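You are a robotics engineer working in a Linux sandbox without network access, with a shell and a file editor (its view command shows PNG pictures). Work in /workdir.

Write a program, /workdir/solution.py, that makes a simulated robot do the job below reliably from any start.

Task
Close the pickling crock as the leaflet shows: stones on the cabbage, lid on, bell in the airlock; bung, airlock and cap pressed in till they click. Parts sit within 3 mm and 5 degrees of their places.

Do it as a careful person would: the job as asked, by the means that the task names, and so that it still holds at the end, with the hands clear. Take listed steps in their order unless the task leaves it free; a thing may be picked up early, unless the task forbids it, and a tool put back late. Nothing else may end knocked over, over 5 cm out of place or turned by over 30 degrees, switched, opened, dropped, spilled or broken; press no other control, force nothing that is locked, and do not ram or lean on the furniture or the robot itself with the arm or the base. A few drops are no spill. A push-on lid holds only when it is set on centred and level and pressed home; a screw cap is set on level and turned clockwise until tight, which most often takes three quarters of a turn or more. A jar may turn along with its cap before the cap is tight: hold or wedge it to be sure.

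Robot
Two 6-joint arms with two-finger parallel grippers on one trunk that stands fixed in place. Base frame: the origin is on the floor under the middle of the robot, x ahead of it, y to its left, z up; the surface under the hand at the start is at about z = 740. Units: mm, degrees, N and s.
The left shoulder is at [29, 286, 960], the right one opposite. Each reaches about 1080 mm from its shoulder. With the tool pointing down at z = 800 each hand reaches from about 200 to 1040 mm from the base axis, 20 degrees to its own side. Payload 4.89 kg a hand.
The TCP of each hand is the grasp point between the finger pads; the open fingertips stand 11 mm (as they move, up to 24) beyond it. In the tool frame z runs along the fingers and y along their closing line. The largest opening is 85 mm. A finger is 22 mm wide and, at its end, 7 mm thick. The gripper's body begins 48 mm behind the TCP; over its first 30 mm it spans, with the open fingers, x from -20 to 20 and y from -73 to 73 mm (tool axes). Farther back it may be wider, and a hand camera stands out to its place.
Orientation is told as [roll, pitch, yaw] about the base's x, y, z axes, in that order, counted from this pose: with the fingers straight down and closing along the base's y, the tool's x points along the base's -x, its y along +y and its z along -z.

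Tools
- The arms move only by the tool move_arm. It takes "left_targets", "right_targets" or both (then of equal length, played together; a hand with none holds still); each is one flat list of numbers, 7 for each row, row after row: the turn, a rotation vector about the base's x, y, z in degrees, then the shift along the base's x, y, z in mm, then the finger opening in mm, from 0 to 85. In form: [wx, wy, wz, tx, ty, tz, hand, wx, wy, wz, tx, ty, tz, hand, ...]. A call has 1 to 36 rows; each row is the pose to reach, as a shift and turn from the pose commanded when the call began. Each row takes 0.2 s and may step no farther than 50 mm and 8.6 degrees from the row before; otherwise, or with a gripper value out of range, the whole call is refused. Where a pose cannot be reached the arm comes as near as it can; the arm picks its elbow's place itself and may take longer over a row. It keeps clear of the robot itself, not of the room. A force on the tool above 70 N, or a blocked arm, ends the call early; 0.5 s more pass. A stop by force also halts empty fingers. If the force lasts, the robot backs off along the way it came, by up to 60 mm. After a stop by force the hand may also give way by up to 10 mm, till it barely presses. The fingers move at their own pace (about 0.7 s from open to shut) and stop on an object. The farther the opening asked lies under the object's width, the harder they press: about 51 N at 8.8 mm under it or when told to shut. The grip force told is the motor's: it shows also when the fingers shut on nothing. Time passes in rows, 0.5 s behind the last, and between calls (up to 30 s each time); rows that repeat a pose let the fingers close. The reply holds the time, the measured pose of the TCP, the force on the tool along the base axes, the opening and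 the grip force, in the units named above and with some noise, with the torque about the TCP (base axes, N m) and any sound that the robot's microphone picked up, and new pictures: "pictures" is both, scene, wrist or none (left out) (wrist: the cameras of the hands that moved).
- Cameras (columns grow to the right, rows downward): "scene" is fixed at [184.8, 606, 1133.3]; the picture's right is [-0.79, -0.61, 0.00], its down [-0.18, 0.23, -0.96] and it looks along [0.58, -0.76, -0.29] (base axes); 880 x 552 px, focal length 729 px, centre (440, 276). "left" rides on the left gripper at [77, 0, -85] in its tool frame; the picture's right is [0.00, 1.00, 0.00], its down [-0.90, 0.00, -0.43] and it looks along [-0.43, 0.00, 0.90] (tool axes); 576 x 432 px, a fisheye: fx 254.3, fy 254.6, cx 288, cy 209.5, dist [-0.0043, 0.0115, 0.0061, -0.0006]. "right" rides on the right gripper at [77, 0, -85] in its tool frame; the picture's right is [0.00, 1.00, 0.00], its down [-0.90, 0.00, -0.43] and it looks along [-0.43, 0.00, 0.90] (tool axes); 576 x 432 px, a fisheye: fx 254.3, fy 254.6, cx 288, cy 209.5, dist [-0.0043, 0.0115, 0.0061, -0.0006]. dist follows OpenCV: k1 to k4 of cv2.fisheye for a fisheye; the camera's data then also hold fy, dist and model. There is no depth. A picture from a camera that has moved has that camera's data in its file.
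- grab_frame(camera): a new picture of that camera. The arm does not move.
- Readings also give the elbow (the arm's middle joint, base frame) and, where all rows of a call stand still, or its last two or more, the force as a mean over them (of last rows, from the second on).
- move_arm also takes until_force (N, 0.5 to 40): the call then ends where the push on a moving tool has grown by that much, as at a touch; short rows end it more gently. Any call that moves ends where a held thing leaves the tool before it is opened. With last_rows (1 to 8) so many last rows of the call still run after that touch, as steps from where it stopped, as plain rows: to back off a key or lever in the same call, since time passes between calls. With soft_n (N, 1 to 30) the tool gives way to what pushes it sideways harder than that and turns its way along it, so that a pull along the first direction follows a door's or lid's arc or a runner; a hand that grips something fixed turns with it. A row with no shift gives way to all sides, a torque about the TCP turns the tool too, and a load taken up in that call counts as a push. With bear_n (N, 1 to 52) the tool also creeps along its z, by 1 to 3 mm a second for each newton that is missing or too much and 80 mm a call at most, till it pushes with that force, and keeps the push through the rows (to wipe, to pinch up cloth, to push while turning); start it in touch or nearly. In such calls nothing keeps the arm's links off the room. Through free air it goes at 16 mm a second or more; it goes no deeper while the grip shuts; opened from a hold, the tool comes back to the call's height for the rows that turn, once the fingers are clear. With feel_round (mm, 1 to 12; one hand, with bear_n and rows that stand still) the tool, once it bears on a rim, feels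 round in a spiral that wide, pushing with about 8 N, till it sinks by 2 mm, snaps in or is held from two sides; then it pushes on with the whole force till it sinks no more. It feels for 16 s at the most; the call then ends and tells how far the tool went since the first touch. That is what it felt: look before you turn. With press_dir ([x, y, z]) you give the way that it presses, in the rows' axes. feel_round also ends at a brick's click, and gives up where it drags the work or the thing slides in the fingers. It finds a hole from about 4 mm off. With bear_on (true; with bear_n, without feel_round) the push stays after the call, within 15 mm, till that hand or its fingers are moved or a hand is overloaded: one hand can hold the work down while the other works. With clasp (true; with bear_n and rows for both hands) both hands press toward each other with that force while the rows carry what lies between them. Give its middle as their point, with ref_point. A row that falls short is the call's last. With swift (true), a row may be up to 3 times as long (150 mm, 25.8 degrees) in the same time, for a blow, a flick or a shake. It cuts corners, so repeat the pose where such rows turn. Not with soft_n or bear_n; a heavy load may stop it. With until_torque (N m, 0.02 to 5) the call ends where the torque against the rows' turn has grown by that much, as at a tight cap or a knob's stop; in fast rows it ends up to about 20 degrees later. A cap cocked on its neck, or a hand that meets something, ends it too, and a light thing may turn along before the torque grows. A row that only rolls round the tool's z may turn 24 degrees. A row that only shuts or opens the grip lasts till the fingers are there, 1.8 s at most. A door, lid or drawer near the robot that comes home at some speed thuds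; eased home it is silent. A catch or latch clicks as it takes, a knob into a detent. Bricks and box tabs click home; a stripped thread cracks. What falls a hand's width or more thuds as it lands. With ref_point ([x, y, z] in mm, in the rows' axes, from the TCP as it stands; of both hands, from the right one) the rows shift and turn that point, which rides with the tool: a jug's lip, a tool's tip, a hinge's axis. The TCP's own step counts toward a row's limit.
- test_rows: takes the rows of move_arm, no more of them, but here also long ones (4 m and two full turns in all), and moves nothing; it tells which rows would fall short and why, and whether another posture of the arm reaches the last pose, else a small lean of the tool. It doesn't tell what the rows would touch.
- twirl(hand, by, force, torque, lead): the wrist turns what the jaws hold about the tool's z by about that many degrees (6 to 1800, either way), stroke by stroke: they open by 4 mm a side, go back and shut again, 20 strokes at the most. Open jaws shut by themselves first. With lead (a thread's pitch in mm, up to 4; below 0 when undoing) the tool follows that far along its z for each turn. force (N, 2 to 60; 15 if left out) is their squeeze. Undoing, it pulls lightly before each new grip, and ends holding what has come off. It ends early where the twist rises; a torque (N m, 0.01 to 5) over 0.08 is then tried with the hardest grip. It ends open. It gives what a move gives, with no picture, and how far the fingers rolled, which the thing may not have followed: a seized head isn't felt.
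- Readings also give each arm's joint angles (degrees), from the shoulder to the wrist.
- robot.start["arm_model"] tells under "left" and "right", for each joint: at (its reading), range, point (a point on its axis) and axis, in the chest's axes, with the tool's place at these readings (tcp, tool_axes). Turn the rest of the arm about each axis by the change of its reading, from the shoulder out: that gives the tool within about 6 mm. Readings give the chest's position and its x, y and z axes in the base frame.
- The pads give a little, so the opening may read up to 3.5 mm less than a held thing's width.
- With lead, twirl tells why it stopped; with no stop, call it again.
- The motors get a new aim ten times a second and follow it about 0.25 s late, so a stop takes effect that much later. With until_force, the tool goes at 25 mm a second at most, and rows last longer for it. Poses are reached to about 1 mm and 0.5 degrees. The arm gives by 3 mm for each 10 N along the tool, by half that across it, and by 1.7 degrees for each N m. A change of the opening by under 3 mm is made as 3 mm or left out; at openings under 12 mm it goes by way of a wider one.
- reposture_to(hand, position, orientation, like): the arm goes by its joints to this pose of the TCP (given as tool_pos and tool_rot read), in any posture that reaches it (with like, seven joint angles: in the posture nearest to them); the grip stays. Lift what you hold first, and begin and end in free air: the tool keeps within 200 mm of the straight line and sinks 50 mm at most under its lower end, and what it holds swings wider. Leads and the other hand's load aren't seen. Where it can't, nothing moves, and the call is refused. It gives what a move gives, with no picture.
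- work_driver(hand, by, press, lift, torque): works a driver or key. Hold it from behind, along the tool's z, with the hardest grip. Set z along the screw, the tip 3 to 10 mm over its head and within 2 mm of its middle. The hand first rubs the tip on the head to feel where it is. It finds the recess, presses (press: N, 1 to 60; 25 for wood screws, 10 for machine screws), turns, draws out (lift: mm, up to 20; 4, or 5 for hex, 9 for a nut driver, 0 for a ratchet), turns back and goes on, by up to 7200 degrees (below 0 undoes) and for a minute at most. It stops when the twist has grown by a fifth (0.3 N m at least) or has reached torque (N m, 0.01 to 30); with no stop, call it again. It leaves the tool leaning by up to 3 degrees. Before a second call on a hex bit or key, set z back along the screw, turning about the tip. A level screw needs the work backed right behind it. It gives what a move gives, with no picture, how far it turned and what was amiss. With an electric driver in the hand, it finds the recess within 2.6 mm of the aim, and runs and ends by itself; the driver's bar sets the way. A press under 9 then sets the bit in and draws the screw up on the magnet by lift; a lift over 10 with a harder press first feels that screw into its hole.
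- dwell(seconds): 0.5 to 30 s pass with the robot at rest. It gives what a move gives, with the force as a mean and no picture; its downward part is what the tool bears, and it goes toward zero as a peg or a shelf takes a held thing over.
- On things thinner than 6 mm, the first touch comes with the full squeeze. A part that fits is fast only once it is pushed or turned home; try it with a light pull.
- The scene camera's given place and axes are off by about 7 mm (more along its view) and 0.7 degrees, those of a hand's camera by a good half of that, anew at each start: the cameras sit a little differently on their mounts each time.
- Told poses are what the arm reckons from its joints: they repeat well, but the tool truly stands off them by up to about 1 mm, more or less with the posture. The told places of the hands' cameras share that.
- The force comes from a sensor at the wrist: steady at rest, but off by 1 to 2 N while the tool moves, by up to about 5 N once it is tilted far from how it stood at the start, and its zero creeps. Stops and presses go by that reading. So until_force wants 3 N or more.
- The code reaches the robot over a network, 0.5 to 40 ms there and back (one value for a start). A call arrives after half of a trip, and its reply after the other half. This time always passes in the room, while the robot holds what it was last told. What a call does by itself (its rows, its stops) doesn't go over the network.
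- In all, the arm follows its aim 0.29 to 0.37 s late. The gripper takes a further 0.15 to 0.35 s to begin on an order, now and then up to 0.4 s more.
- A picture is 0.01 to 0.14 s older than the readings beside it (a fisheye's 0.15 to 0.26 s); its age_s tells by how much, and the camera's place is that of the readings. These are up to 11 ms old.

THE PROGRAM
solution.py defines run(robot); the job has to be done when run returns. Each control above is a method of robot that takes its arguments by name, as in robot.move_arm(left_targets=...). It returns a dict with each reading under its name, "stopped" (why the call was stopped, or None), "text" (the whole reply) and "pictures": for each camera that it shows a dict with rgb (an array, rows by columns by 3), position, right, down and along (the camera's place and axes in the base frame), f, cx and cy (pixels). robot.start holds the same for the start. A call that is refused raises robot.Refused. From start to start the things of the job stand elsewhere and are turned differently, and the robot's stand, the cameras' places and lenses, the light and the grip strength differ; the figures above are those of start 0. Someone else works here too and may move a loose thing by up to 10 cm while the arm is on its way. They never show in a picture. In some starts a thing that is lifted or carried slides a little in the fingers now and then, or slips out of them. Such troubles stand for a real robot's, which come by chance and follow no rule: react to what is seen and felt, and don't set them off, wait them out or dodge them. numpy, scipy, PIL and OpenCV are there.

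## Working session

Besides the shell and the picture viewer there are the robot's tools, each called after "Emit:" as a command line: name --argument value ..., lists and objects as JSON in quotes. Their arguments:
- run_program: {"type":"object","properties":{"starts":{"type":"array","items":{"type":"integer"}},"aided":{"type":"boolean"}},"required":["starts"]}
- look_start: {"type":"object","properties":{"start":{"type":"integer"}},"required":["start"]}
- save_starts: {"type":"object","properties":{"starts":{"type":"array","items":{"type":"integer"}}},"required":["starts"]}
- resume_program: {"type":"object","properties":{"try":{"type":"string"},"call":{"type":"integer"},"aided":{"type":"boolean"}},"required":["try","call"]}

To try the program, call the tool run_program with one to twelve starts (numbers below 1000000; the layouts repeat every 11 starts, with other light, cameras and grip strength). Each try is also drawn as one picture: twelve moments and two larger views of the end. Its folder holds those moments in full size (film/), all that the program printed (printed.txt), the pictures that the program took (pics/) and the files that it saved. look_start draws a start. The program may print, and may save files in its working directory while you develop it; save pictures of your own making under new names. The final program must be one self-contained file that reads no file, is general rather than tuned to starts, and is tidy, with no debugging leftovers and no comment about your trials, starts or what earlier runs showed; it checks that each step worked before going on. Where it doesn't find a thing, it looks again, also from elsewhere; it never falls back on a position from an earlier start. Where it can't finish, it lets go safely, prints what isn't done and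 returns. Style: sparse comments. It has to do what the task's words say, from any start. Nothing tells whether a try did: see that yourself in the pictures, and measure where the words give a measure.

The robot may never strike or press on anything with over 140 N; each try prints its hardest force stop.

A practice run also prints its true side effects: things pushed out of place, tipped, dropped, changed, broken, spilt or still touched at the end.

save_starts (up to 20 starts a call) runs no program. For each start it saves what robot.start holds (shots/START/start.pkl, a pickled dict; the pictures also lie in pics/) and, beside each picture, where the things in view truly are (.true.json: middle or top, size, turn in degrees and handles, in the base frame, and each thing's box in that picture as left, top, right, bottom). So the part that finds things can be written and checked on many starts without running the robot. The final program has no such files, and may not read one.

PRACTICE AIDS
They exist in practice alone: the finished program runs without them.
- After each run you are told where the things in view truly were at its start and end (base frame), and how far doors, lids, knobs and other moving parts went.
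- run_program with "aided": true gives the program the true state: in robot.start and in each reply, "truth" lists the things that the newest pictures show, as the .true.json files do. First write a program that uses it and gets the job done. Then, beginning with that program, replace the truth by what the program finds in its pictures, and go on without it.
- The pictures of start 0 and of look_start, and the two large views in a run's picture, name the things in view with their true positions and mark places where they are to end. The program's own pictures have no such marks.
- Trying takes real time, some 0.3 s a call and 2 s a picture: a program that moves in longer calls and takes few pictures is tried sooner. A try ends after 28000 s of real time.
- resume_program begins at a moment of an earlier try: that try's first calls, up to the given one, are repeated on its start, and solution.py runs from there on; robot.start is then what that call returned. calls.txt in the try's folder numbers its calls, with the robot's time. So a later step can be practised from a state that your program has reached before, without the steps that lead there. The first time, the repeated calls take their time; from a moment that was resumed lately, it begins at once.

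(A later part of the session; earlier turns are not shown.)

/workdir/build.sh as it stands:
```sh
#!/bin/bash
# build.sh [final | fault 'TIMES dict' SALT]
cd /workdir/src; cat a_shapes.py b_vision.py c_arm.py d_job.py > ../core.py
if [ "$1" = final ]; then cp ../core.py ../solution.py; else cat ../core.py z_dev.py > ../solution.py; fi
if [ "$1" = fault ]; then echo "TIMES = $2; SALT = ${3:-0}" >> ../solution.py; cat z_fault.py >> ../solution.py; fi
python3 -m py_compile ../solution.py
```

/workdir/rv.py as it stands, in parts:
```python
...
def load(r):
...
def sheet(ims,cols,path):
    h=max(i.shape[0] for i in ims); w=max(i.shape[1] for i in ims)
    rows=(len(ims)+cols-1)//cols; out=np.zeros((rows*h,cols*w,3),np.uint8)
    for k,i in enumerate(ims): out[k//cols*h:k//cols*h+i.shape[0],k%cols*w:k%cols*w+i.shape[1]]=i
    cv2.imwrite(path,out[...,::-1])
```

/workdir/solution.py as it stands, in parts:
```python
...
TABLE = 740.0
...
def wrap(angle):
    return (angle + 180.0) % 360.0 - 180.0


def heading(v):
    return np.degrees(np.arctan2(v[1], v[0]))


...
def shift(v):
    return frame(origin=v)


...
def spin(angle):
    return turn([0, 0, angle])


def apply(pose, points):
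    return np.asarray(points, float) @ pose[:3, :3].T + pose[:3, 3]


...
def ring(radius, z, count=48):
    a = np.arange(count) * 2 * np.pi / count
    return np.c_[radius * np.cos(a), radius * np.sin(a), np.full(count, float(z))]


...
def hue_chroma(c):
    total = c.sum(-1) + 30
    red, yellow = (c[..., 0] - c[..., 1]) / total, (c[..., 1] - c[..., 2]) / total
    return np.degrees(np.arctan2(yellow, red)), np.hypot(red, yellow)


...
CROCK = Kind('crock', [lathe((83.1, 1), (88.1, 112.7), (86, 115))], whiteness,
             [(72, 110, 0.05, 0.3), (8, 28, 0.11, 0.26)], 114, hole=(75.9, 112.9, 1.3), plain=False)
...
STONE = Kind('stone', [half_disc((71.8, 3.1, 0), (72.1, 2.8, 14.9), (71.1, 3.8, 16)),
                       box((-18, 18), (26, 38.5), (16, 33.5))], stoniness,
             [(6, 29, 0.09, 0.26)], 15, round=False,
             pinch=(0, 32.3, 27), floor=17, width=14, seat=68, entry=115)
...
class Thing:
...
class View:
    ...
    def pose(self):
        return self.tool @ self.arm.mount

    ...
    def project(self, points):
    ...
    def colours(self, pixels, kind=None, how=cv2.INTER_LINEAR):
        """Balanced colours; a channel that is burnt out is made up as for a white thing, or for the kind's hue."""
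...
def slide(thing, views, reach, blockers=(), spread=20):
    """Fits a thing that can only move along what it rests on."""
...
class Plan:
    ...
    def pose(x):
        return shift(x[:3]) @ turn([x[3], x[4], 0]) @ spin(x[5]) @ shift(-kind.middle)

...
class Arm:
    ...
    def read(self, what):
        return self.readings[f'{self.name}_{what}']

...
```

View /workdir/runs/036_start211/film.png

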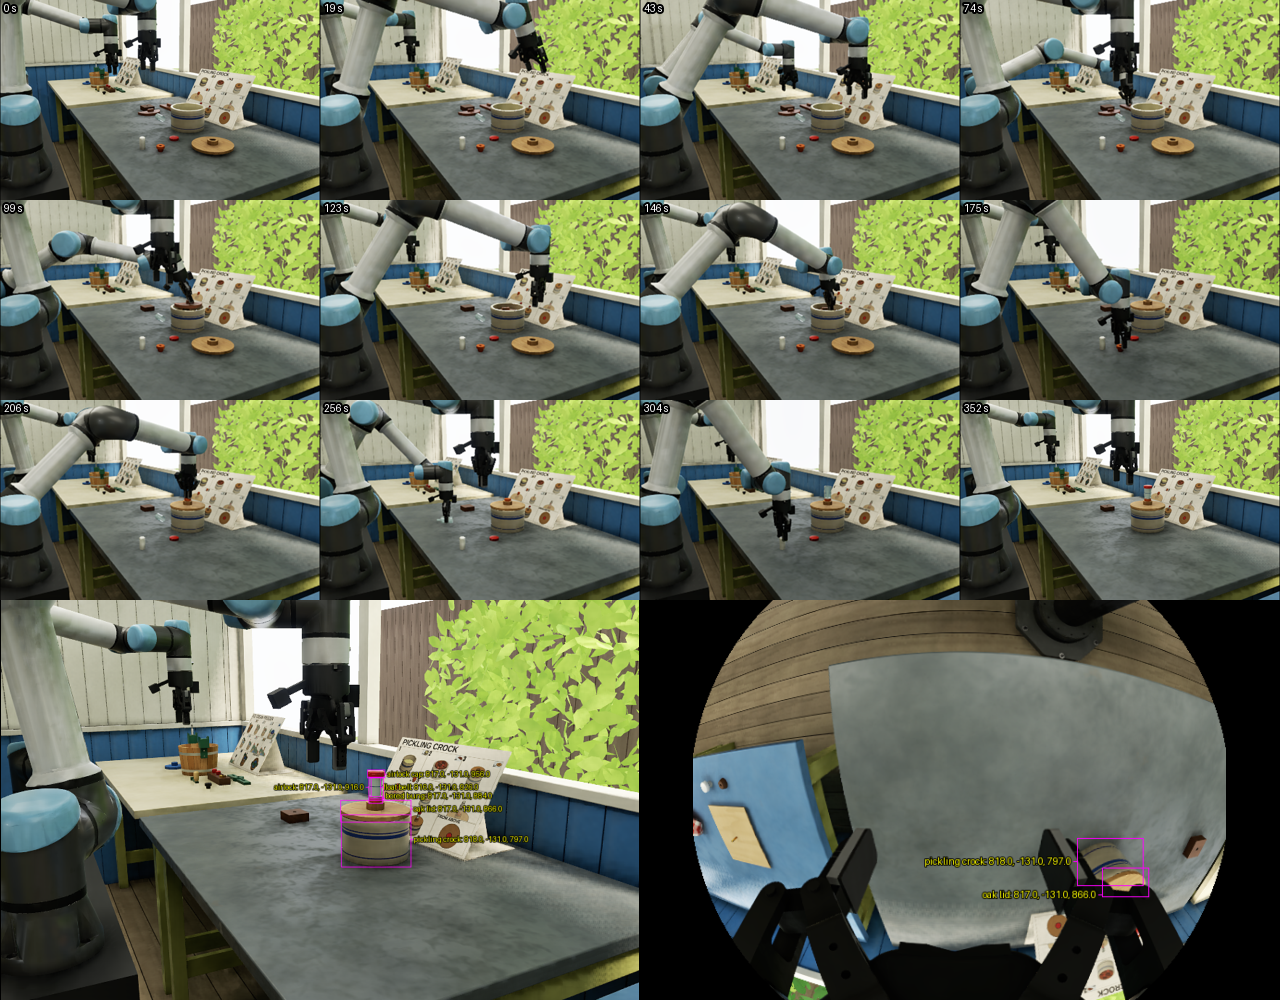

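```bash
cd /workdir && cat > t_fin.py <<'E'
"""stones as seen in the last picture of the open crock of an unaided try"""
from rv import *
import os
ims=[]
CR={0:(823,-172),1:(545,-83),2:(818,-131),3:(878,-140),4:(837,-227),5:(795,-172),6:(827,-86),7:(840,-97),8:(856,-311),9:(792,-235),10:(822,-129)}
for d in sorted(sum([glob.glob('runs/'+p) for p in sys.argv[1:]],[])):
    V,log,st=load(d); c=CR[int(d.split('start')[1])%11]; best=None
    for n,v in sorted(V.items()):
        p=apply(inv(v.tool),[*c,TABLE+115])
        if norm(p-[25,0,100])>9: continue
        crock,q=slide(Thing(CROCK,shift([*c,TABLE])),[v],14); crock,q=slide(crock,[v],8)
        if q<0.45: continue
        fits=[slide(Thing(STONE,shift([*crock.pose[:2,3],TABLE+68])@spin(y)),[v],8,[crock],4) for y in range(0,360,15)]
        a=max(fits,key=lambda f:f[1]); b=max((f for f in fits if abs(wrap(heading(f[0].pose[:3,0])-heading(a[0].pose[:3,0])))>150),key=lambda f:f[1])
        if min(a[1],b[1])>0.5: best=(n,v,crock,a,b)
    n,v,crock,a,b=best
    print(d[5:],'call',n,'origin off axis',[round(float(norm(s.pose[:2,3]-crock.pose[:2,3])),1) for s,_ in (a,b)],'q',[round(float(q),2) for _,q in (a,b)],'angle between %.1f'%wrap(heading(a[0].pose[:3,0])-heading(b[0].pose[:3,0])+180))
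    im=v.rgb[40:340,110:470].copy(); cv2.putText(im,d[-3:],(5,22),0,0.8,(0,255,255),2); ims.append(im)
sheet(ims,4,'v/a.png')
E
cp solution.py final_c45b.py; ./build.sh; python3 t_fin.py '036*'; ./build.sh final; md5sum solution.py
```

```text
036_start200 call 58 origin off axis [2.2, 1.3] q [1.0, 0.96] angle between -0.3
036_start201 call 64 origin off axis [1.9, 3.3] q [0.86, 0.63] angle between -29.8
036_start202 call 75 origin off axis [0.9, 0.7] q [1.0, 0.97] angle between 1.2
036_start203 call 61 origin off axis [1.2, 2.2] q [0.89, 0.82] angle between 2.2
036_start204 call 65 origin off axis [0.9, 1.2] q [0.98, 0.95] angle between -0.7
c45b11d443fb0bc70fc5fc7a125a53d6  solution.pyTraceback (most recent call last):
  File "/workdir/t_fin.py", line 16, in <module>
    n,v,crock,a,b=best
    ^^^^^^^^^^^^^
TypeError: cannot unpack non-iterable NoneType object
```

View /workdir/v/a.png

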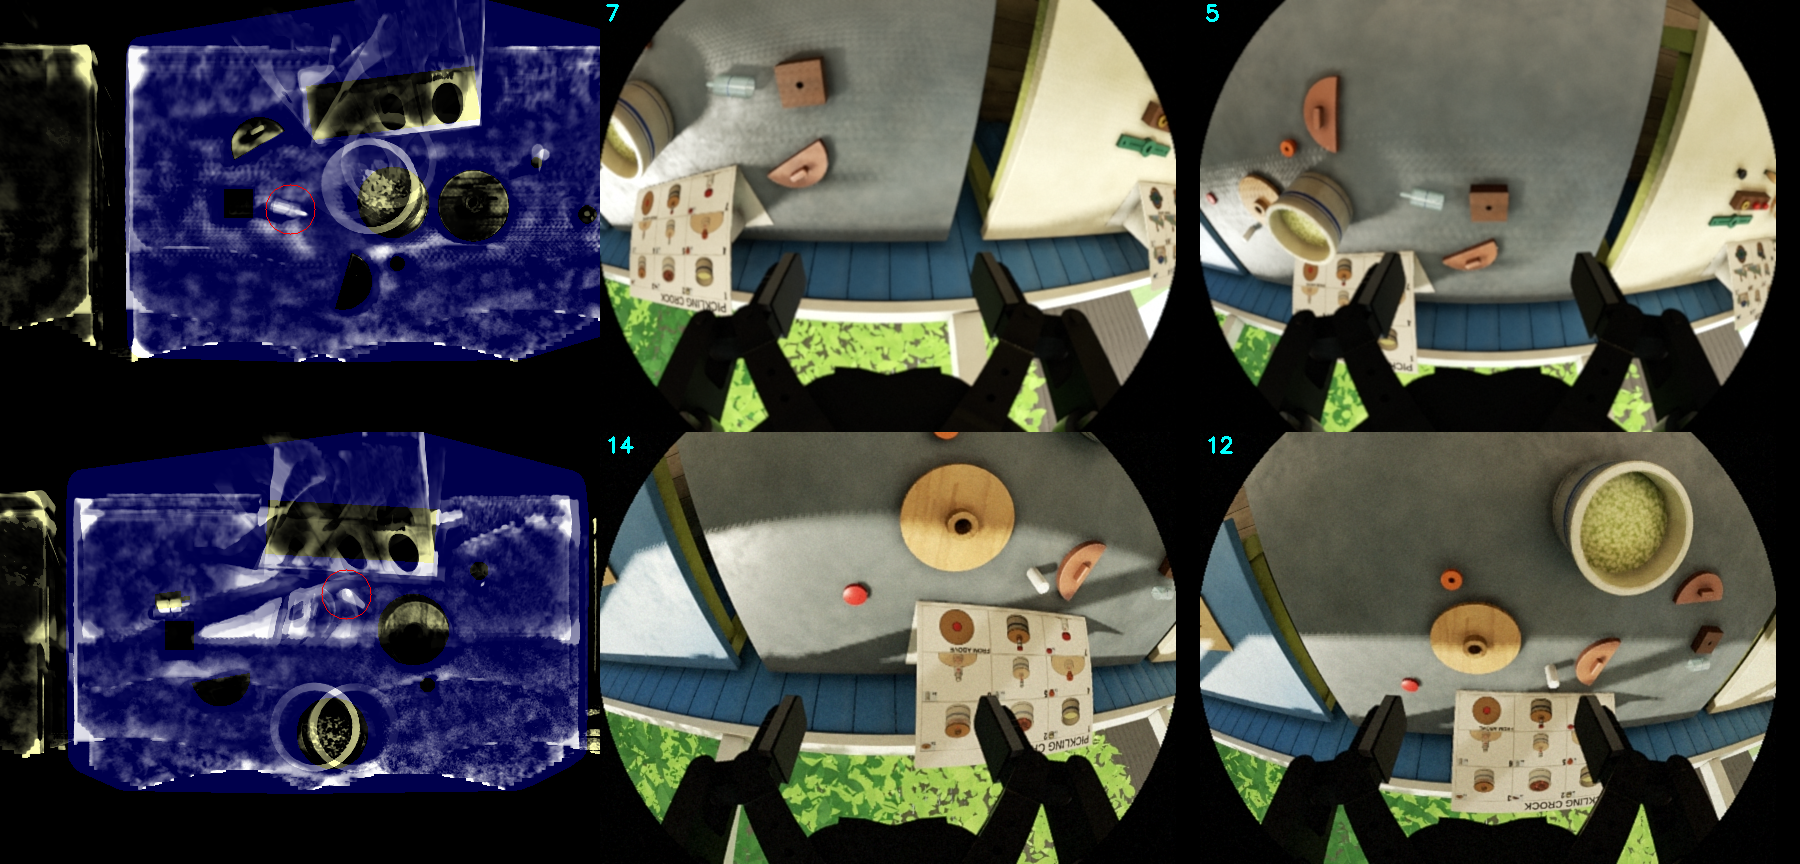

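```bash
cd /workdir && cat > t_fin.py <<'E'
"""the last picture of the open crock of an unaided try"""
from rv import *
ims=[]
CR={0:(823,-172),1:(545,-83),2:(818,-131),3:(878,-140),4:(837,-227),5:(795,-172),6:(827,-86),7:(840,-97),8:(856,-311),9:(792,-235),10:(822,-129)}
for d in sorted(sum([glob.glob('runs/'+p) for p in sys.argv[1:]],[])):
    V,log,st=load(d); c=CR[int(d.split('start')[1])%11]; good=[]
    for n,v in sorted(V.items()):
        p=apply(inv(v.tool),[*c,TABLE+115])
        if norm(p-[25,0,100])>16: continue
        h,ch=hue_chroma(v.colours(v.project(ring(45,TABLE+84)+[*c,0])[None])[0])
        if ((h<35)&(h>-5)&(ch>0.05)).mean()>0.62: good.append(n)
    print(d[5:],good,V[good[-1]].arm.name); v=V[good[-1]]
    im=v.rgb[40:340,110:470].copy(); cv2.putText(im,'%s %d'%(d[-3:],v.n),(5,22),0,0.8,(0,255,255),2); ims.append(im)
sheet(ims,4,'v/a.png')
E
./build.sh; python3 t_fin.py '036*'; ./build.sh final; md5sum solution.py
```

```text
036_start200 [58] right
036_start201 [64] right
036_start202 [75] right
036_start203 [61] right
036_start204 [65] right
036_start205 [72] right
036_start206 [74, 100] right
036_start207 [79] right
036_start208 [62] right
036_start209 [60] right
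036_start210 [71] right
036_start211 [58, 79] right
c45b11d443fb0bc70fc5fc7a125a53d6  solution.py
```

View /workdir/v/a.png

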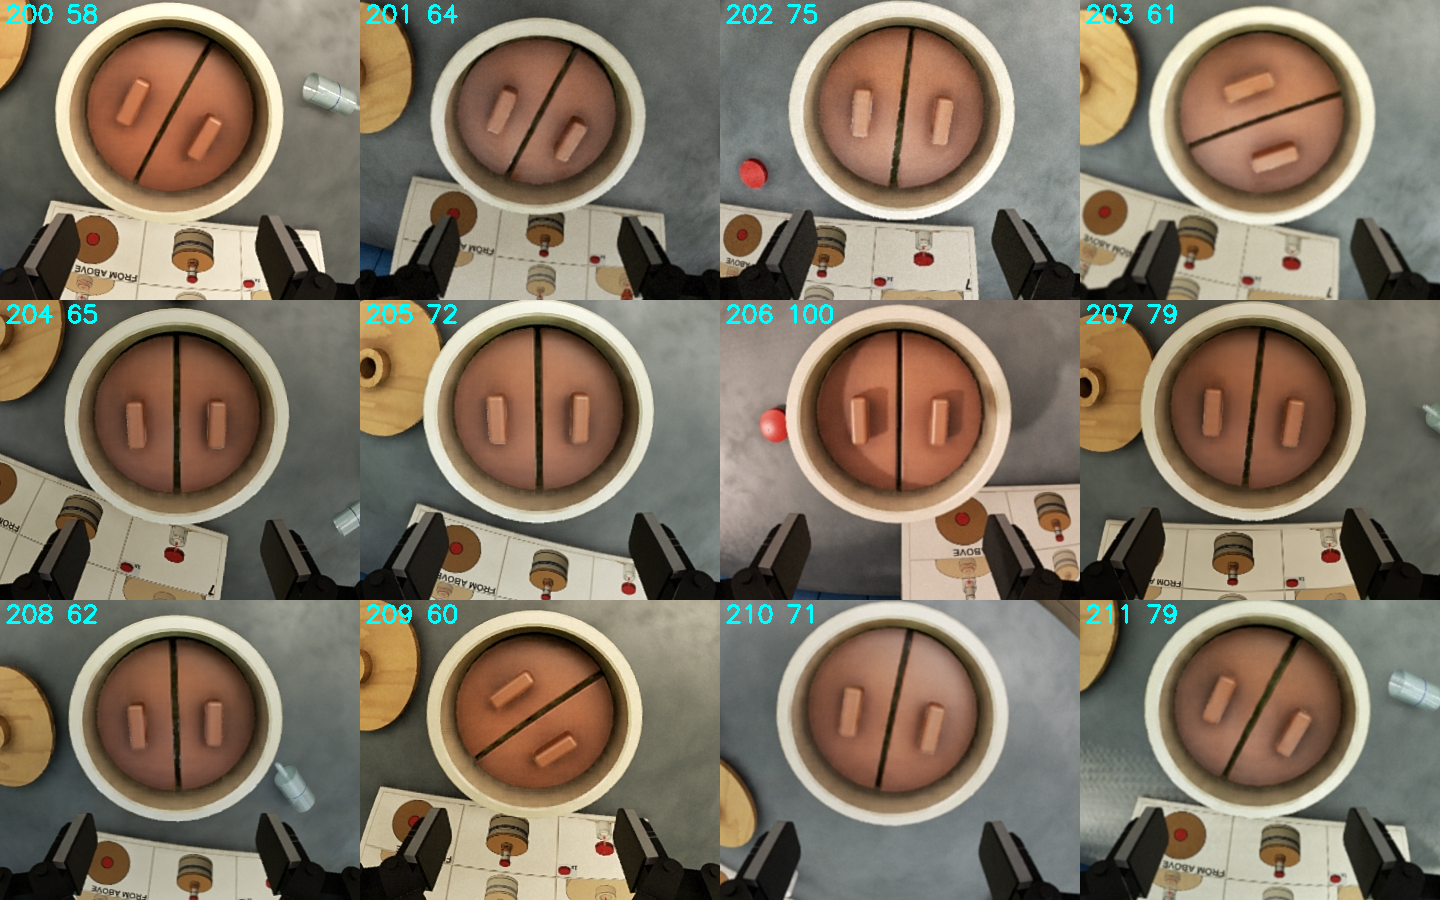

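```bash
cd /workdir && cat > probe.py <<'E'
import numpy as np
def run(robot):
    T = robot.grab_frame(camera='right')['truth']
    c = np.array(next(t for t in T if t['name'] == 'pickling crock')['centre'], float)
    S = [t for t in T if t['name'] == 'pickling stone']
    for t in S:
        a = np.radians(t['yaw'])
        print('stone off its place', (np.array(t['centre']) - [c[0] - 37.5 * np.sin(a), c[1] + 37.5 * np.cos(a), 825]).round(1), 'tilt', t['tilt'], 'yaw', t['yaw'])
E
cp probe.py solution.py
```

```text
(no output)
```

Emit:
resume_program --try "036_start211" --call 79 --aided true

```text
start 211: the program ran to its end; ended at 153 s after 1 calls; force stops 0; side effects: none; picture: runs/037_start211/film.png
truly, at the start (base frame, mm): pickling crock middle [818.0, -131.0, 797.0], turned -4.0 degrees; pickling stone middle [766.0, 195.0, 757.0], turned 180.0 degrees; pickling stone middle [937.0, 267.0, 757.0], turned -86.0 degrees; oak lid middle [767.0, -402.0, 759.0], turned 90.0 degrees; float bell middle [502.0, -274.0, 766.0], turned -122.0 degrees; bored bung middle [558.0, -331.0, 752.0], turned -141.0 degrees; airlock middle [754.0, 63.0, 758.0], turned -90.0 degrees; airlock cap middle [674.0, -242.0, 746.0], turned 146.0 degrees; airlock holder middle [790.0, 300.0, 754.0], turned -90.0 degrees
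truly, at the end (base frame, mm): pickling crock middle [818.0, -131.0, 797.0], turned -4.0 degrees; pickling stone middle [811.0, -168.0, 825.0], turned 166.0 degrees; pickling stone middle [827.0, -94.0, 825.0], turned -15.0 degrees; oak lid middle [767.0, -402.0, 759.0], turned 90.0 degrees; float bell middle [502.0, -274.0, 766.0], turned -122.0 degrees; bored bung middle [558.0, -331.0, 752.0], turned -141.0 degrees; airlock middle [754.0, 63.0, 758.0], turned -90.0 degrees; airlock cap middle [674.0, -242.0, 746.0], turned 146.0 degrees; leaflet middle [1069.0, -54.0, 873.0], turned -85.0 degrees
stone off its place [ 2.1 -0.6  0. ] tilt 0 yaw 166.0
stone off its place [-0.7  0.8  0. ] tilt 0 yaw -15.0
```

Emit:
resume_program --try "036_start211" --call 58 --aided true

```text
start 211: the program ran to its end; ended at 118 s after 1 calls; force stops 0; side effects: none; picture: runs/038_start211/film.png
truly, at the start (base frame, mm): pickling crock middle [818.0, -131.0, 797.0], turned -4.0 degrees; pickling stone middle [766.0, 195.0, 757.0], turned 180.0 degrees; pickling stone middle [937.0, 267.0, 757.0], turned -86.0 degrees; oak lid middle [767.0, -402.0, 759.0], turned 90.0 degrees; float bell middle [502.0, -274.0, 766.0], turned -122.0 degrees; bored bung middle [558.0, -331.0, 752.0], turned -141.0 degrees; airlock middle [754.0, 63.0, 758.0], turned -90.0 degrees; airlock cap middle [674.0, -242.0, 746.0], turned 146.0 degrees; airlock holder middle [790.0, 300.0, 754.0], turned -90.0 degrees
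truly, at the end (base frame, mm): pickling crock middle [818.0, -131.0, 797.0], turned -4.0 degrees; pickling stone middle [807.0, -168.0, 825.0], turned 165.0 degrees; pickling stone middle [827.0, -94.0, 825.0], turned -15.0 degrees; oak lid middle [767.0, -402.0, 759.0], turned 90.0 degrees; float bell middle [502.0, -274.0, 766.0], turned -122.0 degrees; bored bung middle [558.0, -331.0, 752.0], turned -141.0 degrees; airlock middle [754.0, 63.0, 758.0], turned -90.0 degrees; airlock cap middle [674.0, -242.0, 746.0], turned 146.0 degrees; leaflet middle [1069.0, -54.0, 873.0], turned -85.0 degrees
stone off its place [-1.3 -0.8  0. ] tilt 0 yaw 165.0
stone off its place [-0.7  0.8  0. ] tilt 0 yaw -15.0
```

Emit:
resume_program --try "036_start201" --call 64 --aided true

```text
start 201: the program ran to its end; ended at 120 s after 1 calls; force stops 0; side effects: none; picture: runs/039_start201/film.png
truly, at the start (base frame, mm): pickling crock middle [878.0, -140.0, 797.0], turned 97.0 degrees; pickling stone middle [582.0, -25.0, 757.0], turned 122.0 degrees; pickling stone middle [815.0, 50.0, 757.0], turned 16.0 degrees; oak lid middle [873.0, -377.0, 759.0], turned -68.0 degrees; float bell middle [689.0, -234.0, 766.0], turned 30.0 degrees; bored bung middle [717.0, -322.0, 752.0], turned -107.0 degrees; airlock middle [857.0, 175.0, 758.0], turned 1.0 degrees; airlock cap middle [978.0, -563.0, 746.0], turned 112.0 degrees; airlock holder middle [840.0, 250.0, 754.0], turned -90.0 degrees
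truly, at the end (base frame, mm): pickling crock middle [878.0, -140.0, 797.0], turned 97.0 degrees; pickling stone middle [870.0, -177.0, 825.0], turned 165.0 degrees; pickling stone middle [889.0, -104.0, 825.0], turned -15.0 degrees; oak lid middle [873.0, -377.0, 759.0], turned -68.0 degrees; float bell middle [689.0, -234.0, 766.0], turned 30.0 degrees; bored bung middle [717.0, -322.0, 752.0], turned -107.0 degrees; airlock middle [857.0, 175.0, 758.0], turned 1.0 degrees; airlock cap middle [978.0, -563.0, 746.0], turned 112.0 degrees; leaflet middle [1131.0, -92.0, 873.0], turned -90.0 degrees; airlock holder middle [840.0, 250.0, 754.0], turned -90.0 degrees
stone off its place [ 1.7 -0.8  0. ] tilt 0 yaw 165.0
stone off its place [ 1.3 -0.2  0. ] tilt 0 yaw -15.0
```

```bash
cd /workdir && ./build.sh final && md5sum solution.py && cat > t_st.py <<'E'
import pickle,glob,numpy as np,sys,re
E=[]
for d in sorted(sum([glob.glob('runs/'+p) for p in sys.argv[1:]],[])):
    try: start,log=pickle.load(open(d+'/rec.pkl','rb'))
    except Exception: continue
    last=None
    for i,(n,kw,r) in enumerate(log,1):
        T=r.get('truth') or []
        S=[t for t in T if t['name']=='pickling stone' and abs(t['centre'][2]-825)<2]; C=[t for t in T if t['name']=='pickling crock']
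        if n=='grab_frame' and len(S)==2 and C: last=(i,S,np.array(C[0]['centre'],float))
    if not last: continue
    i,S,c=last; out=[]
    for t in S:
        a=np.radians(t['yaw']); u=np.array([np.cos(a),np.sin(a)]); v=np.array([-np.sin(a),np.cos(a)]); e=np.array(t['centre'][:2])-c[:2]-37.5*v
        out.append((e@u,e@v)); E.append((np.hypot(*e),e@u,e@v,d,t['yaw']))
    print(d[5:],np.round(out,1).tolist(),(S[0]['yaw']-S[1]['yaw'])%360-180, 'SHIFTED'*('has shifted' in open(d+'/log.txt').read()))
A=np.array([e[:3] for e in E]); print(len(A),'mean',A.mean(0).round(2),'sd',A.std(0).round(2),'pct',np.percentile(A[:,0],[50,90,97,100]).round(1))
E
python3 t_st.py '024*' '027*' '031*' '034*' '035*'
```

```text
c45b11d443fb0bc70fc5fc7a125a53d6  solution.py
024_start35 [[-0.2, 0.6], [-0.6, -0.4]] 1.0 
024_start36 [[-0.3, -0.1], [0.9, 0.6]] 0.0 
024_start38 [[0.6, -0.5], [0.0, -0.5]] 1.0 
024_start39 [[0.7, 0.2], [-0.4, -0.8]] -1.0 
024_start40 [[0.6, -0.4], [-0.3, -0.1]] 0.0 
024_start41 [[-1.0, -0.5], [1.0, 0.5]] 0.0 
024_start42 [[-1.0, -0.5], [0.7, 0.5]] -1.0 
027_start43 [[-0.1, 0.8], [-1.3, 0.1]] 0.0 
027_start44 [[0.7, -0.0], [1.4, -0.7]] 0.0 
027_start45 [[0.9, 1.8], [-0.3, -0.1]] 1.0 
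027_start46 [[0.1, 0.8], [0.6, -1.1]] 0.0 
027_start47 [[-1.0, -0.5], [2.0, 1.5]] 0.0 
027_start48 [[1.0, 0.5], [-2.0, 0.5]] 0.0 
027_start49 [[0.4, -0.8], [-1.3, 0.2]] 0.0 SHIFTED
027_start50 [[-0.0, 0.6], [0.5, -0.3]] 0.0 
027_start51 [[0.3, -0.1], [-0.3, -0.1]] 1.0 
027_start52 [[0.0, -0.5], [0.0, 0.5]] 0.0 
027_start53 [[-0.2, -0.3], [-0.0, 0.6]] -1.0 
027_start54 [[1.8, 0.3], [-1.3, 0.1]] 0.0 
031_start55 [[0.3, 0.5], [-1.0, 0.5]] -1.0 SHIFTED
031_start56 [[0.7, -0.1], [-0.0, 0.6]] -3.0 
031_start57 [[-0.2, 0.6], [0.3, -0.1]] 1.0 
031_start58 [[-0.9, 0.1], [0.8, 1.1]] 0.0 
031_start59 [[-1.0, -0.5], [1.7, 0.5]] -1.0 
031_start61 [[0.6, -0.4], [-0.3, -0.1]] 0.0 
034_start125 [[1.0, 0.5], [-0.0, 0.5]] 0.0 
034_start19 [[1.0, -0.5], [0.0, 0.5]] 0.0 
034_start60 [[0.4, -1.4], [-2.3, 0.4]] 0.0 
034_start64 [[-1.0, 0.5], [0.0, -0.5]] 0.0 
035_start109 [[0.3, -0.1], [-0.1, 0.8]] 1.0 
035_start118 [[-0.7, 0.5], [0.0, 1.5]] -1.0 
035_start120 [[1.6, -0.7], [-0.1, 0.8]] 0.0 
035_start127 [[-0.3, 0.1], [-0.0, 0.6]] 1.0 
035_start133 [[0.9, 0.1], [0.2, -0.3]] -1.0 
035_start134 [[-1.3, 0.2], [-1.5, 1.1]] 1.0 
035_start3 [[-1.3, 0.1], [0.6, -0.4]] 0.0 
035_start9 [[-1.0, -0.5], [-1.0, 0.5]] 0.0 
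74 mean [ 0.95 -0.02  0.12] sd [0.5  0.88 0.6 ] pct [0.8 1.7 2.  2.5]
```

```bash
cd /workdir && cp probe.py solution.py
```

```text
(no output)
```

Emit:
resume_program --try "036_start200" --call 58 --aided true

```text
start 200: the program ran to its end; ended at 120 s after 1 calls; force stops 0; side effects: none; picture: runs/040_start200/film.png
truly, at the start (base frame, mm): pickling crock middle [818.0, -131.0, 797.0], turned -4.0 degrees; pickling stone middle [766.0, 195.0, 757.0], turned 180.0 degrees; pickling stone middle [937.0, 268.0, 757.0], turned -86.0 degrees; oak lid middle [768.0, -402.0, 759.0], turned 90.0 degrees; float bell middle [502.0, -274.0, 766.0], turned -122.0 degrees; bored bung middle [558.0, -330.0, 752.0], turned -141.0 degrees; airlock middle [754.0, 63.0, 758.0], turned -90.0 degrees; airlock cap middle [674.0, -242.0, 746.0], turned 146.0 degrees; airlock holder middle [790.0, 300.0, 754.0], turned -90.0 degrees
truly, at the end (base frame, mm): pickling crock middle [818.0, -131.0, 797.0], turned -4.0 degrees; pickling stone middle [809.0, -166.0, 825.0], turned 165.0 degrees; pickling stone middle [828.0, -95.0, 825.0], turned -15.0 degrees; oak lid middle [768.0, -402.0, 759.0], turned 90.0 degrees; float bell middle [502.0, -274.0, 766.0], turned -122.0 degrees; bored bung middle [558.0, -330.0, 752.0], turned -141.0 degrees; airlock middle [754.0, 63.0, 758.0], turned -90.0 degrees; airlock cap middle [674.0, -242.0, 746.0], turned 146.0 degrees; leaflet middle [1069.0, -53.0, 873.0], turned -85.0 degrees
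stone off its place [0.7 1.2 0. ] tilt 0 yaw 165.0
stone off its place [ 0.3 -0.2  0. ] tilt 0 yaw -15.0
```

Emit:
resume_program --try "036_start202" --call 75 --aided true

```text
start 202: the program ran to its end; ended at 145 s after 1 calls; force stops 0; side effects: none; picture: runs/041_start202/film.png
truly, at the start (base frame, mm): pickling crock middle [837.0, -227.0, 797.0], turned -17.0 degrees; pickling stone middle [666.0, -34.0, 757.0], turned -14.0 degrees; pickling stone middle [904.0, -21.0, 757.0], turned 24.0 degrees; oak lid middle [669.0, -561.0, 759.0], turned 62.0 degrees; float bell middle [675.0, -392.0, 766.0], turned 154.0 degrees; bored bung middle [646.0, -297.0, 752.0], turned -145.0 degrees; airlock middle [707.0, 106.0, 758.0], turned 171.0 degrees; airlock cap middle [954.0, -425.0, 746.0], turned 136.0 degrees; airlock holder middle [840.0, 150.0, 754.0], turned -90.0 degrees
truly, at the end (base frame, mm): pickling crock middle [837.0, -227.0, 797.0], turned -17.0 degrees; pickling stone middle [838.0, -190.0, 825.0], turned 0.0 degrees; pickling stone middle [837.0, -265.0, 825.0], turned 179.0 degrees; oak lid middle [669.0, -561.0, 759.0], turned 62.0 degrees; float bell middle [675.0, -392.0, 766.0], turned 154.0 degrees; bored bung middle [646.0, -297.0, 752.0], turned -145.0 degrees; airlock middle [707.0, 106.0, 758.0], turned 171.0 degrees; airlock cap middle [954.0, -425.0, 746.0], turned 136.0 degrees; leaflet middle [1111.0, -307.0, 873.0], turned -89.0 degrees; airlock holder middle [840.0, 150.0, 754.0], turned -90.0 degrees
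stone off its place [ 1.  -0.5  0. ] tilt 0 yaw 0.0
stone off its place [ 0.7 -0.5  0. ] tilt 0 yaw 179.0
```

Emit:
resume_program --try "036_start203" --call 61 --aided true

```text
start 203: the program ran to its end; ended at 124 s after 1 calls; force stops 0; side effects: none; picture: runs/042_start203/film.png
truly, at the start (base frame, mm): pickling crock middle [795.0, -172.0, 797.0], turned -90.0 degrees; pickling stone middle [696.0, 120.0, 757.0], turned 96.0 degrees; pickling stone middle [832.0, 42.0, 757.0], turned 125.0 degrees; oak lid middle [789.0, -406.0, 759.0], turned 60.0 degrees; float bell middle [626.0, -128.0, 766.0], turned 48.0 degrees; bored bung middle [602.0, -502.0, 752.0], turned -58.0 degrees; airlock middle [541.0, -135.0, 758.0], turned 34.0 degrees; airlock cap middle [893.0, -591.0, 746.0], turned 63.0 degrees; airlock holder middle [790.0, 200.0, 754.0], turned -90.0 degrees
truly, at the end (base frame, mm): pickling crock middle [795.0, -172.0, 797.0], turned -90.0 degrees; pickling stone middle [828.0, -154.0, 825.0], turned -60.0 degrees; pickling stone middle [763.0, -191.0, 825.0], turned 120.0 degrees; oak lid middle [789.0, -406.0, 759.0], turned 60.0 degrees; float bell middle [626.0, -128.0, 766.0], turned 48.0 degrees; bored bung middle [602.0, -502.0, 752.0], turned -58.0 degrees; airlock middle [541.0, -135.0, 758.0], turned 34.0 degrees; airlock cap middle [893.0, -591.0, 746.0], turned 63.0 degrees; leaflet middle [1049.0, -235.0, 873.0], turned -96.0 degrees; airlock holder middle [790.0, 200.0, 754.0], turned -90.0 degrees
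stone off its place [ 0.5 -0.8  0. ] tilt 0 yaw -60.0
stone off its place [ 0.5 -0.2  0. ] tilt 0 yaw 120.0
```

Emit:
resume_program --try "036_start204" --call 65 --aided true

```text
start 204: the program ran to its end; ended at 139 s after 1 calls; force stops 0; side effects: none; picture: runs/043_start204/film.png
truly, at the start (base frame, mm): pickling crock middle [827.0, -86.0, 797.0], turned -177.0 degrees; pickling stone middle [589.0, 36.0, 757.0], turned -173.0 degrees; pickling stone middle [845.0, 112.0, 757.0], turned -152.0 degrees; oak lid middle [783.0, -322.0, 759.0], turned -65.0 degrees; float bell middle [695.0, -173.0, 766.0], turned -95.0 degrees; bored bung middle [695.0, -115.0, 752.0], turned -97.0 degrees; airlock middle [899.0, 241.0, 758.0], turned -38.0 degrees; airlock cap middle [662.0, -524.0, 746.0], turned -7.0 degrees; airlock holder middle [790.0, 250.0, 754.0], turned -90.0 degrees
truly, at the end (base frame, mm): pickling crock middle [827.0, -86.0, 797.0], turned -177.0 degrees; pickling stone middle [838.0, -122.0, 825.0], turned -165.0 degrees; pickling stone middle [817.0, -49.0, 825.0], turned 16.0 degrees; oak lid middle [783.0, -322.0, 759.0], turned -65.0 degrees; float bell middle [695.0, -173.0, 766.0], turned -95.0 degrees; bored bung middle [695.0, -115.0, 752.0], turned -97.0 degrees; airlock middle [899.0, 241.0, 758.0], turned -38.0 degrees; airlock cap middle [662.0, -524.0, 746.0], turned -7.0 degrees; leaflet middle [1067.0, -180.0, 873.0], turned -96.0 degrees; airlock holder middle [790.0, 250.0, 754.0], turned -90.0 degrees
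stone off its place [1.3 0.2 0. ] tilt 0 yaw -165.0
stone off its place [0.3 1.  0. ] tilt 0 yaw 16.0
```

Emit:
resume_program --try "036_start205" --call 72 --aided true

```text
start 205: the program ran to its end; ended at 144 s after 1 calls; force stops 0; side effects: none; picture: runs/044_start205/film.png
truly, at the start (base frame, mm): pickling crock middle [840.0, -97.0, 797.0], turned 86.0 degrees; pickling stone middle [898.0, 94.0, 757.0], turned 162.0 degrees; pickling stone middle [704.0, 121.0, 757.0], turned -104.0 degrees; oak lid middle [837.0, -298.0, 759.0], turned -89.0 degrees; float bell middle [707.0, -431.0, 766.0], turned 62.0 degrees; bored bung middle [639.0, -17.0, 752.0], turned 155.0 degrees; airlock middle [805.0, 399.0, 758.0], turned 163.0 degrees; airlock cap middle [778.0, -558.0, 746.0], turned 1.0 degrees; airlock holder middle [788.0, 285.0, 754.0], turned -114.0 degrees
truly, at the end (base frame, mm): pickling crock middle [840.0, -97.0, 797.0], turned 86.0 degrees; pickling stone middle [830.0, -60.0, 825.0], turned 16.0 degrees; pickling stone middle [851.0, -134.0, 825.0], turned -165.0 degrees; oak lid middle [837.0, -298.0, 759.0], turned -89.0 degrees; float bell middle [707.0, -431.0, 766.0], turned 62.0 degrees; bored bung middle [639.0, -17.0, 752.0], turned 155.0 degrees; airlock middle [805.0, 399.0, 758.0], turned 163.0 degrees; airlock cap middle [778.0, -558.0, 746.0], turned 1.0 degrees; leaflet middle [1132.0, -28.0, 873.0], turned -94.0 degrees; airlock holder middle [788.0, 285.0, 754.0], turned -114.0 degrees
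stone off its place [0.3 1.  0. ] tilt 0 yaw 16.0
stone off its place [ 1.3 -0.8  0. ] tilt 0 yaw -165.0
```

Emit:
resume_program --try "036_start206" --call 100 --aided true

```text
start 206: the program ran to its end; ended at 206 s after 1 calls; force stops 0; side effects: none; picture: runs/045_start206/film.png
truly, at the start (base frame, mm): pickling crock middle [856.0, -311.0, 797.0], turned 0.0 degrees; pickling stone middle [664.0, 122.0, 757.0], turned 116.0 degrees; pickling stone middle [868.0, -50.0, 757.0], turned 102.0 degrees; oak lid middle [551.0, -290.0, 759.0], turned 161.0 degrees; float bell middle [778.0, 66.0, 766.0], turned 56.0 degrees; bored bung middle [589.0, -133.0, 752.0], turned 26.0 degrees; airlock middle [646.0, 285.0, 758.0], turned 124.0 degrees; airlock cap middle [880.0, -466.0, 746.0], turned 116.0 degrees; airlock holder middle [790.0, 300.0, 754.0], turned -90.0 degrees
truly, at the end (base frame, mm): pickling crock middle [856.0, -311.0, 797.0], turned 0.0 degrees; pickling stone middle [856.0, -273.0, 825.0], turned 0.0 degrees; pickling stone middle [856.0, -347.0, 825.0], turned 180.0 degrees; oak lid middle [567.0, -293.0, 759.0], turned 160.0 degrees; float bell middle [778.0, 66.0, 766.0], turned 56.0 degrees; bored bung middle [589.0, -133.0, 752.0], turned 26.0 degrees; airlock middle [646.0, 285.0, 758.0], turned 124.0 degrees; airlock cap middle [880.0, -466.0, 746.0], turned 116.0 degrees; leaflet middle [1063.0, -96.0, 873.0], turned -89.0 degrees
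stone off its place [0.  0.5 0. ] tilt 0 yaw 0.0
stone off its place [0.  1.5 0. ] tilt 0 yaw 180.0
```

Emit:
resume_program --try "036_start207" --call 79 --aided true

```text
start 207: the program ran to its end; ended at 161 s after 1 calls; force stops 0; side effects: none; picture: runs/046_start207/film.png
truly, at the start (base frame, mm): pickling crock middle [792.0, -235.0, 797.0], turned -90.0 degrees; pickling stone middle [586.0, -145.0, 757.0], turned 163.0 degrees; pickling stone middle [965.0, 115.0, 757.0], turned -60.0 degrees; oak lid middle [783.0, -436.0, 759.0], turned -89.0 degrees; float bell middle [891.0, -593.0, 766.0], turned -4.0 degrees; bored bung middle [639.0, -246.0, 752.0], turned -14.0 degrees; airlock middle [774.0, 21.0, 758.0], turned 74.0 degrees; airlock cap middle [761.0, -720.0, 746.0], turned 174.0 degrees; airlock holder middle [790.0, 150.0, 754.0], turned -90.0 degrees
truly, at the end (base frame, mm): pickling crock middle [792.0, -235.0, 797.0], turned -90.0 degrees; pickling stone middle [791.0, -272.0, 825.0], turned 180.0 degrees; pickling stone middle [793.0, -197.0, 825.0], turned 0.0 degrees; oak lid middle [783.0, -436.0, 759.0], turned -89.0 degrees; float bell middle [891.0, -593.0, 766.0], turned -4.0 degrees; bored bung middle [639.0, -246.0, 752.0], turned -14.0 degrees; airlock middle [774.0, 21.0, 758.0], turned 74.0 degrees; airlock cap middle [761.0, -720.0, 746.0], turned 174.0 degrees; leaflet middle [1066.0, -232.0, 873.0], turned -83.0 degrees; airlock holder middle [790.0, 150.0, 754.0], turned -90.0 degrees
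stone off its place [-1.   0.5  0. ] tilt 0 yaw 180.0
stone off its place [1.  0.5 0. ] tilt 0 yaw 0.0
```

Emit:
resume_program --try "036_start208" --call 62 --aided true

```text
start 208: the program ran to its end; ended at 126 s after 1 calls; force stops 0; side effects: none; picture: runs/047_start208/film.png
truly, at the start (base frame, mm): pickling crock middle [822.0, -129.0, 797.0], turned -76.0 degrees; pickling stone middle [617.0, 87.0, 757.0], turned -98.0 degrees; pickling stone middle [758.0, 95.0, 757.0], turned -131.0 degrees; oak lid middle [895.0, -363.0, 759.0], turned 99.0 degrees; float bell middle [904.0, -527.0, 766.0], turned -11.0 degrees; bored bung middle [641.0, -101.0, 752.0], turned -60.0 degrees; airlock middle [886.0, 51.0, 758.0], turned 56.0 degrees; airlock cap middle [637.0, -395.0, 746.0], turned 173.0 degrees
truly, at the end (base frame, mm): pickling crock middle [822.0, -129.0, 797.0], turned -76.0 degrees; pickling stone middle [812.0, -92.0, 825.0], turned 15.0 degrees; pickling stone middle [832.0, -165.0, 825.0], turned -165.0 degrees; oak lid middle [895.0, -363.0, 759.0], turned 99.0 degrees; float bell middle [904.0, -527.0, 766.0], turned -11.0 degrees; bored bung middle [641.0, -101.0, 752.0], turned -60.0 degrees; airlock middle [886.0, 51.0, 758.0], turned 56.0 degrees; airlock cap middle [637.0, -395.0, 746.0], turned 173.0 degrees; leaflet middle [1128.0, -42.0, 873.0], turned -88.0 degrees
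stone off its place [-0.3  0.8  0. ] tilt 0 yaw 15.0
stone off its place [0.3 0.2 0. ] tilt 0 yaw -165.0
```

Emit:
resume_program --try "036_start209" --call 60 --aided true

```text
start 209: the program ran to its end; ended at 120 s after 1 calls; force stops 0; side effects: none; picture: runs/048_start209/film.png
truly, at the start (base frame, mm): pickling crock middle [823.0, -172.0, 797.0], turned -71.0 degrees; pickling stone middle [585.0, -150.0, 757.0], turned 52.0 degrees; pickling stone middle [811.0, 64.0, 757.0], turned 116.0 degrees; oak lid middle [799.0, -405.0, 759.0], turned -88.0 degrees; float bell middle [833.0, -558.0, 766.0], turned 20.0 degrees; bored bung middle [729.0, -610.0, 752.0], turned -159.0 degrees; airlock middle [695.0, 271.0, 758.0], turned 84.0 degrees; airlock cap middle [584.0, -426.0, 746.0], turned -94.0 degrees; airlock holder middle [790.0, 200.0, 754.0], turned -90.0 degrees
truly, at the end (base frame, mm): pickling crock middle [823.0, -172.0, 797.0], turned -71.0 degrees; pickling stone middle [850.0, -145.0, 825.0], turned -45.0 degrees; pickling stone middle [797.0, -198.0, 825.0], turned 135.0 degrees; oak lid middle [799.0, -405.0, 759.0], turned -88.0 degrees; float bell middle [833.0, -558.0, 766.0], turned 20.0 degrees; bored bung middle [729.0, -610.0, 752.0], turned -159.0 degrees; airlock middle [695.0, 271.0, 758.0], turned 84.0 degrees; airlock cap middle [584.0, -426.0, 746.0], turned -94.0 degrees; leaflet middle [1069.0, -176.0, 873.0], turned -88.0 degrees; airlock holder middle [790.0, 200.0, 754.0], turned -90.0 degrees
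stone off its place [0.5 0.5 0. ] tilt 0 yaw -45.0
stone off its place [0.5 0.5 0. ] tilt 0 yaw 135.0
```

Emit:
resume_program --try "036_start210" --call 71 --aided true

```text
start 210: the program ran to its end; ended at 148 s after 1 calls; force stops 0; side effects: none; picture: runs/049_start210/film.png
truly, at the start (base frame, mm): pickling crock middle [545.0, -83.0, 797.0], turned -55.0 degrees; pickling stone middle [649.0, 189.0, 757.0], turned 100.0 degrees; pickling stone middle [863.0, -26.0, 757.0], turned 167.0 degrees; oak lid middle [804.0, -285.0, 759.0], turned 175.0 degrees; float bell middle [892.0, -118.0, 766.0], turned 81.0 degrees; bored bung middle [667.0, -320.0, 752.0], turned 177.0 degrees; airlock middle [878.0, 315.0, 758.0], turned 97.0 degrees; airlock cap middle [952.0, -449.0, 746.0], turned -131.0 degrees; airlock holder middle [790.0, 300.0, 754.0], turned -90.0 degrees
truly, at the end (base frame, mm): pickling crock middle [545.0, -83.0, 797.0], turned -55.0 degrees; pickling stone middle [535.0, -47.0, 825.0], turned 15.0 degrees; pickling stone middle [554.0, -120.0, 825.0], turned -165.0 degrees; oak lid middle [804.0, -285.0, 759.0], turned 175.0 degrees; float bell middle [892.0, -118.0, 766.0], turned 81.0 degrees; bored bung middle [667.0, -320.0, 752.0], turned 177.0 degrees; airlock middle [878.0, 315.0, 758.0], turned 97.0 degrees; airlock cap middle [952.0, -449.0, 746.0], turned -131.0 degrees
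stone off its place [-0.3 -0.2  0. ] tilt 0 yaw 15.0
stone off its place [-0.7 -0.8  0. ] tilt 0 yaw -165.0
```

```bash
cd /workdir && ./build.sh final && md5sum solution.py
```

```text
c45b11d443fb0bc70fc5fc7a125a53d6  solution.py
```

```bash
cd /workdir && md5sum solution.py final_c45b.py runs/036_start200/solution.py && for s in 201 206 207 209; do echo == $s; cat runs/036_start$s/printed.txt | cut -c1-120; grep -v -E "move_arm$|grab_frame$" runs/036_start$s/calls.txt | cut -c1-140 | head; done; ls runs/036_start201/pics | head -12
```

```text
c45b11d443fb0bc70fc5fc7a125a53d6  solution.py
c45b11d443fb0bc70fc5fc7a125a53d6  final_c45b.py
c45b11d443fb0bc70fc5fc7a125a53d6  runs/036_start200/solution.py
== 201
Trying again: the fingers met something on the way to the airlock.
The crock is closed.
== 206
Trying again: the right arm stopped in row 5 (right hand): the held thing left the tool; the commanded pose is now the m
Trying again: the right arm stopped in row 5 (right hand): the held thing left the tool; the commanded pose is now the m
Trying again: the left arm stopped in row 17 (left hand): the held thing left the tool; the commanded pose is now the me
Trying again: the airlock is not where it was.
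The crock is closed.
== 207
Trying again: the right arm stopped in row 5 (right hand): the held thing left the tool; the commanded pose is now the m
The crock is closed.
== 209
Trying again: the right arm stopped in row 7 (right hand): the held thing left the tool; the commanded pose is now the m
Trying again: the right arm stopped in row 7 (right hand): the held thing left the tool; the commanded pose is now the m
Trying again: the bung did not stay where it was put.
The crock is closed.
000_left.json
000_left.png
000_right.json
000_right.png
000_scene.json
000_scene.png
002_left.json
002_left.png
006_left.json
006_left.png
008_left.json
008_left.png
```

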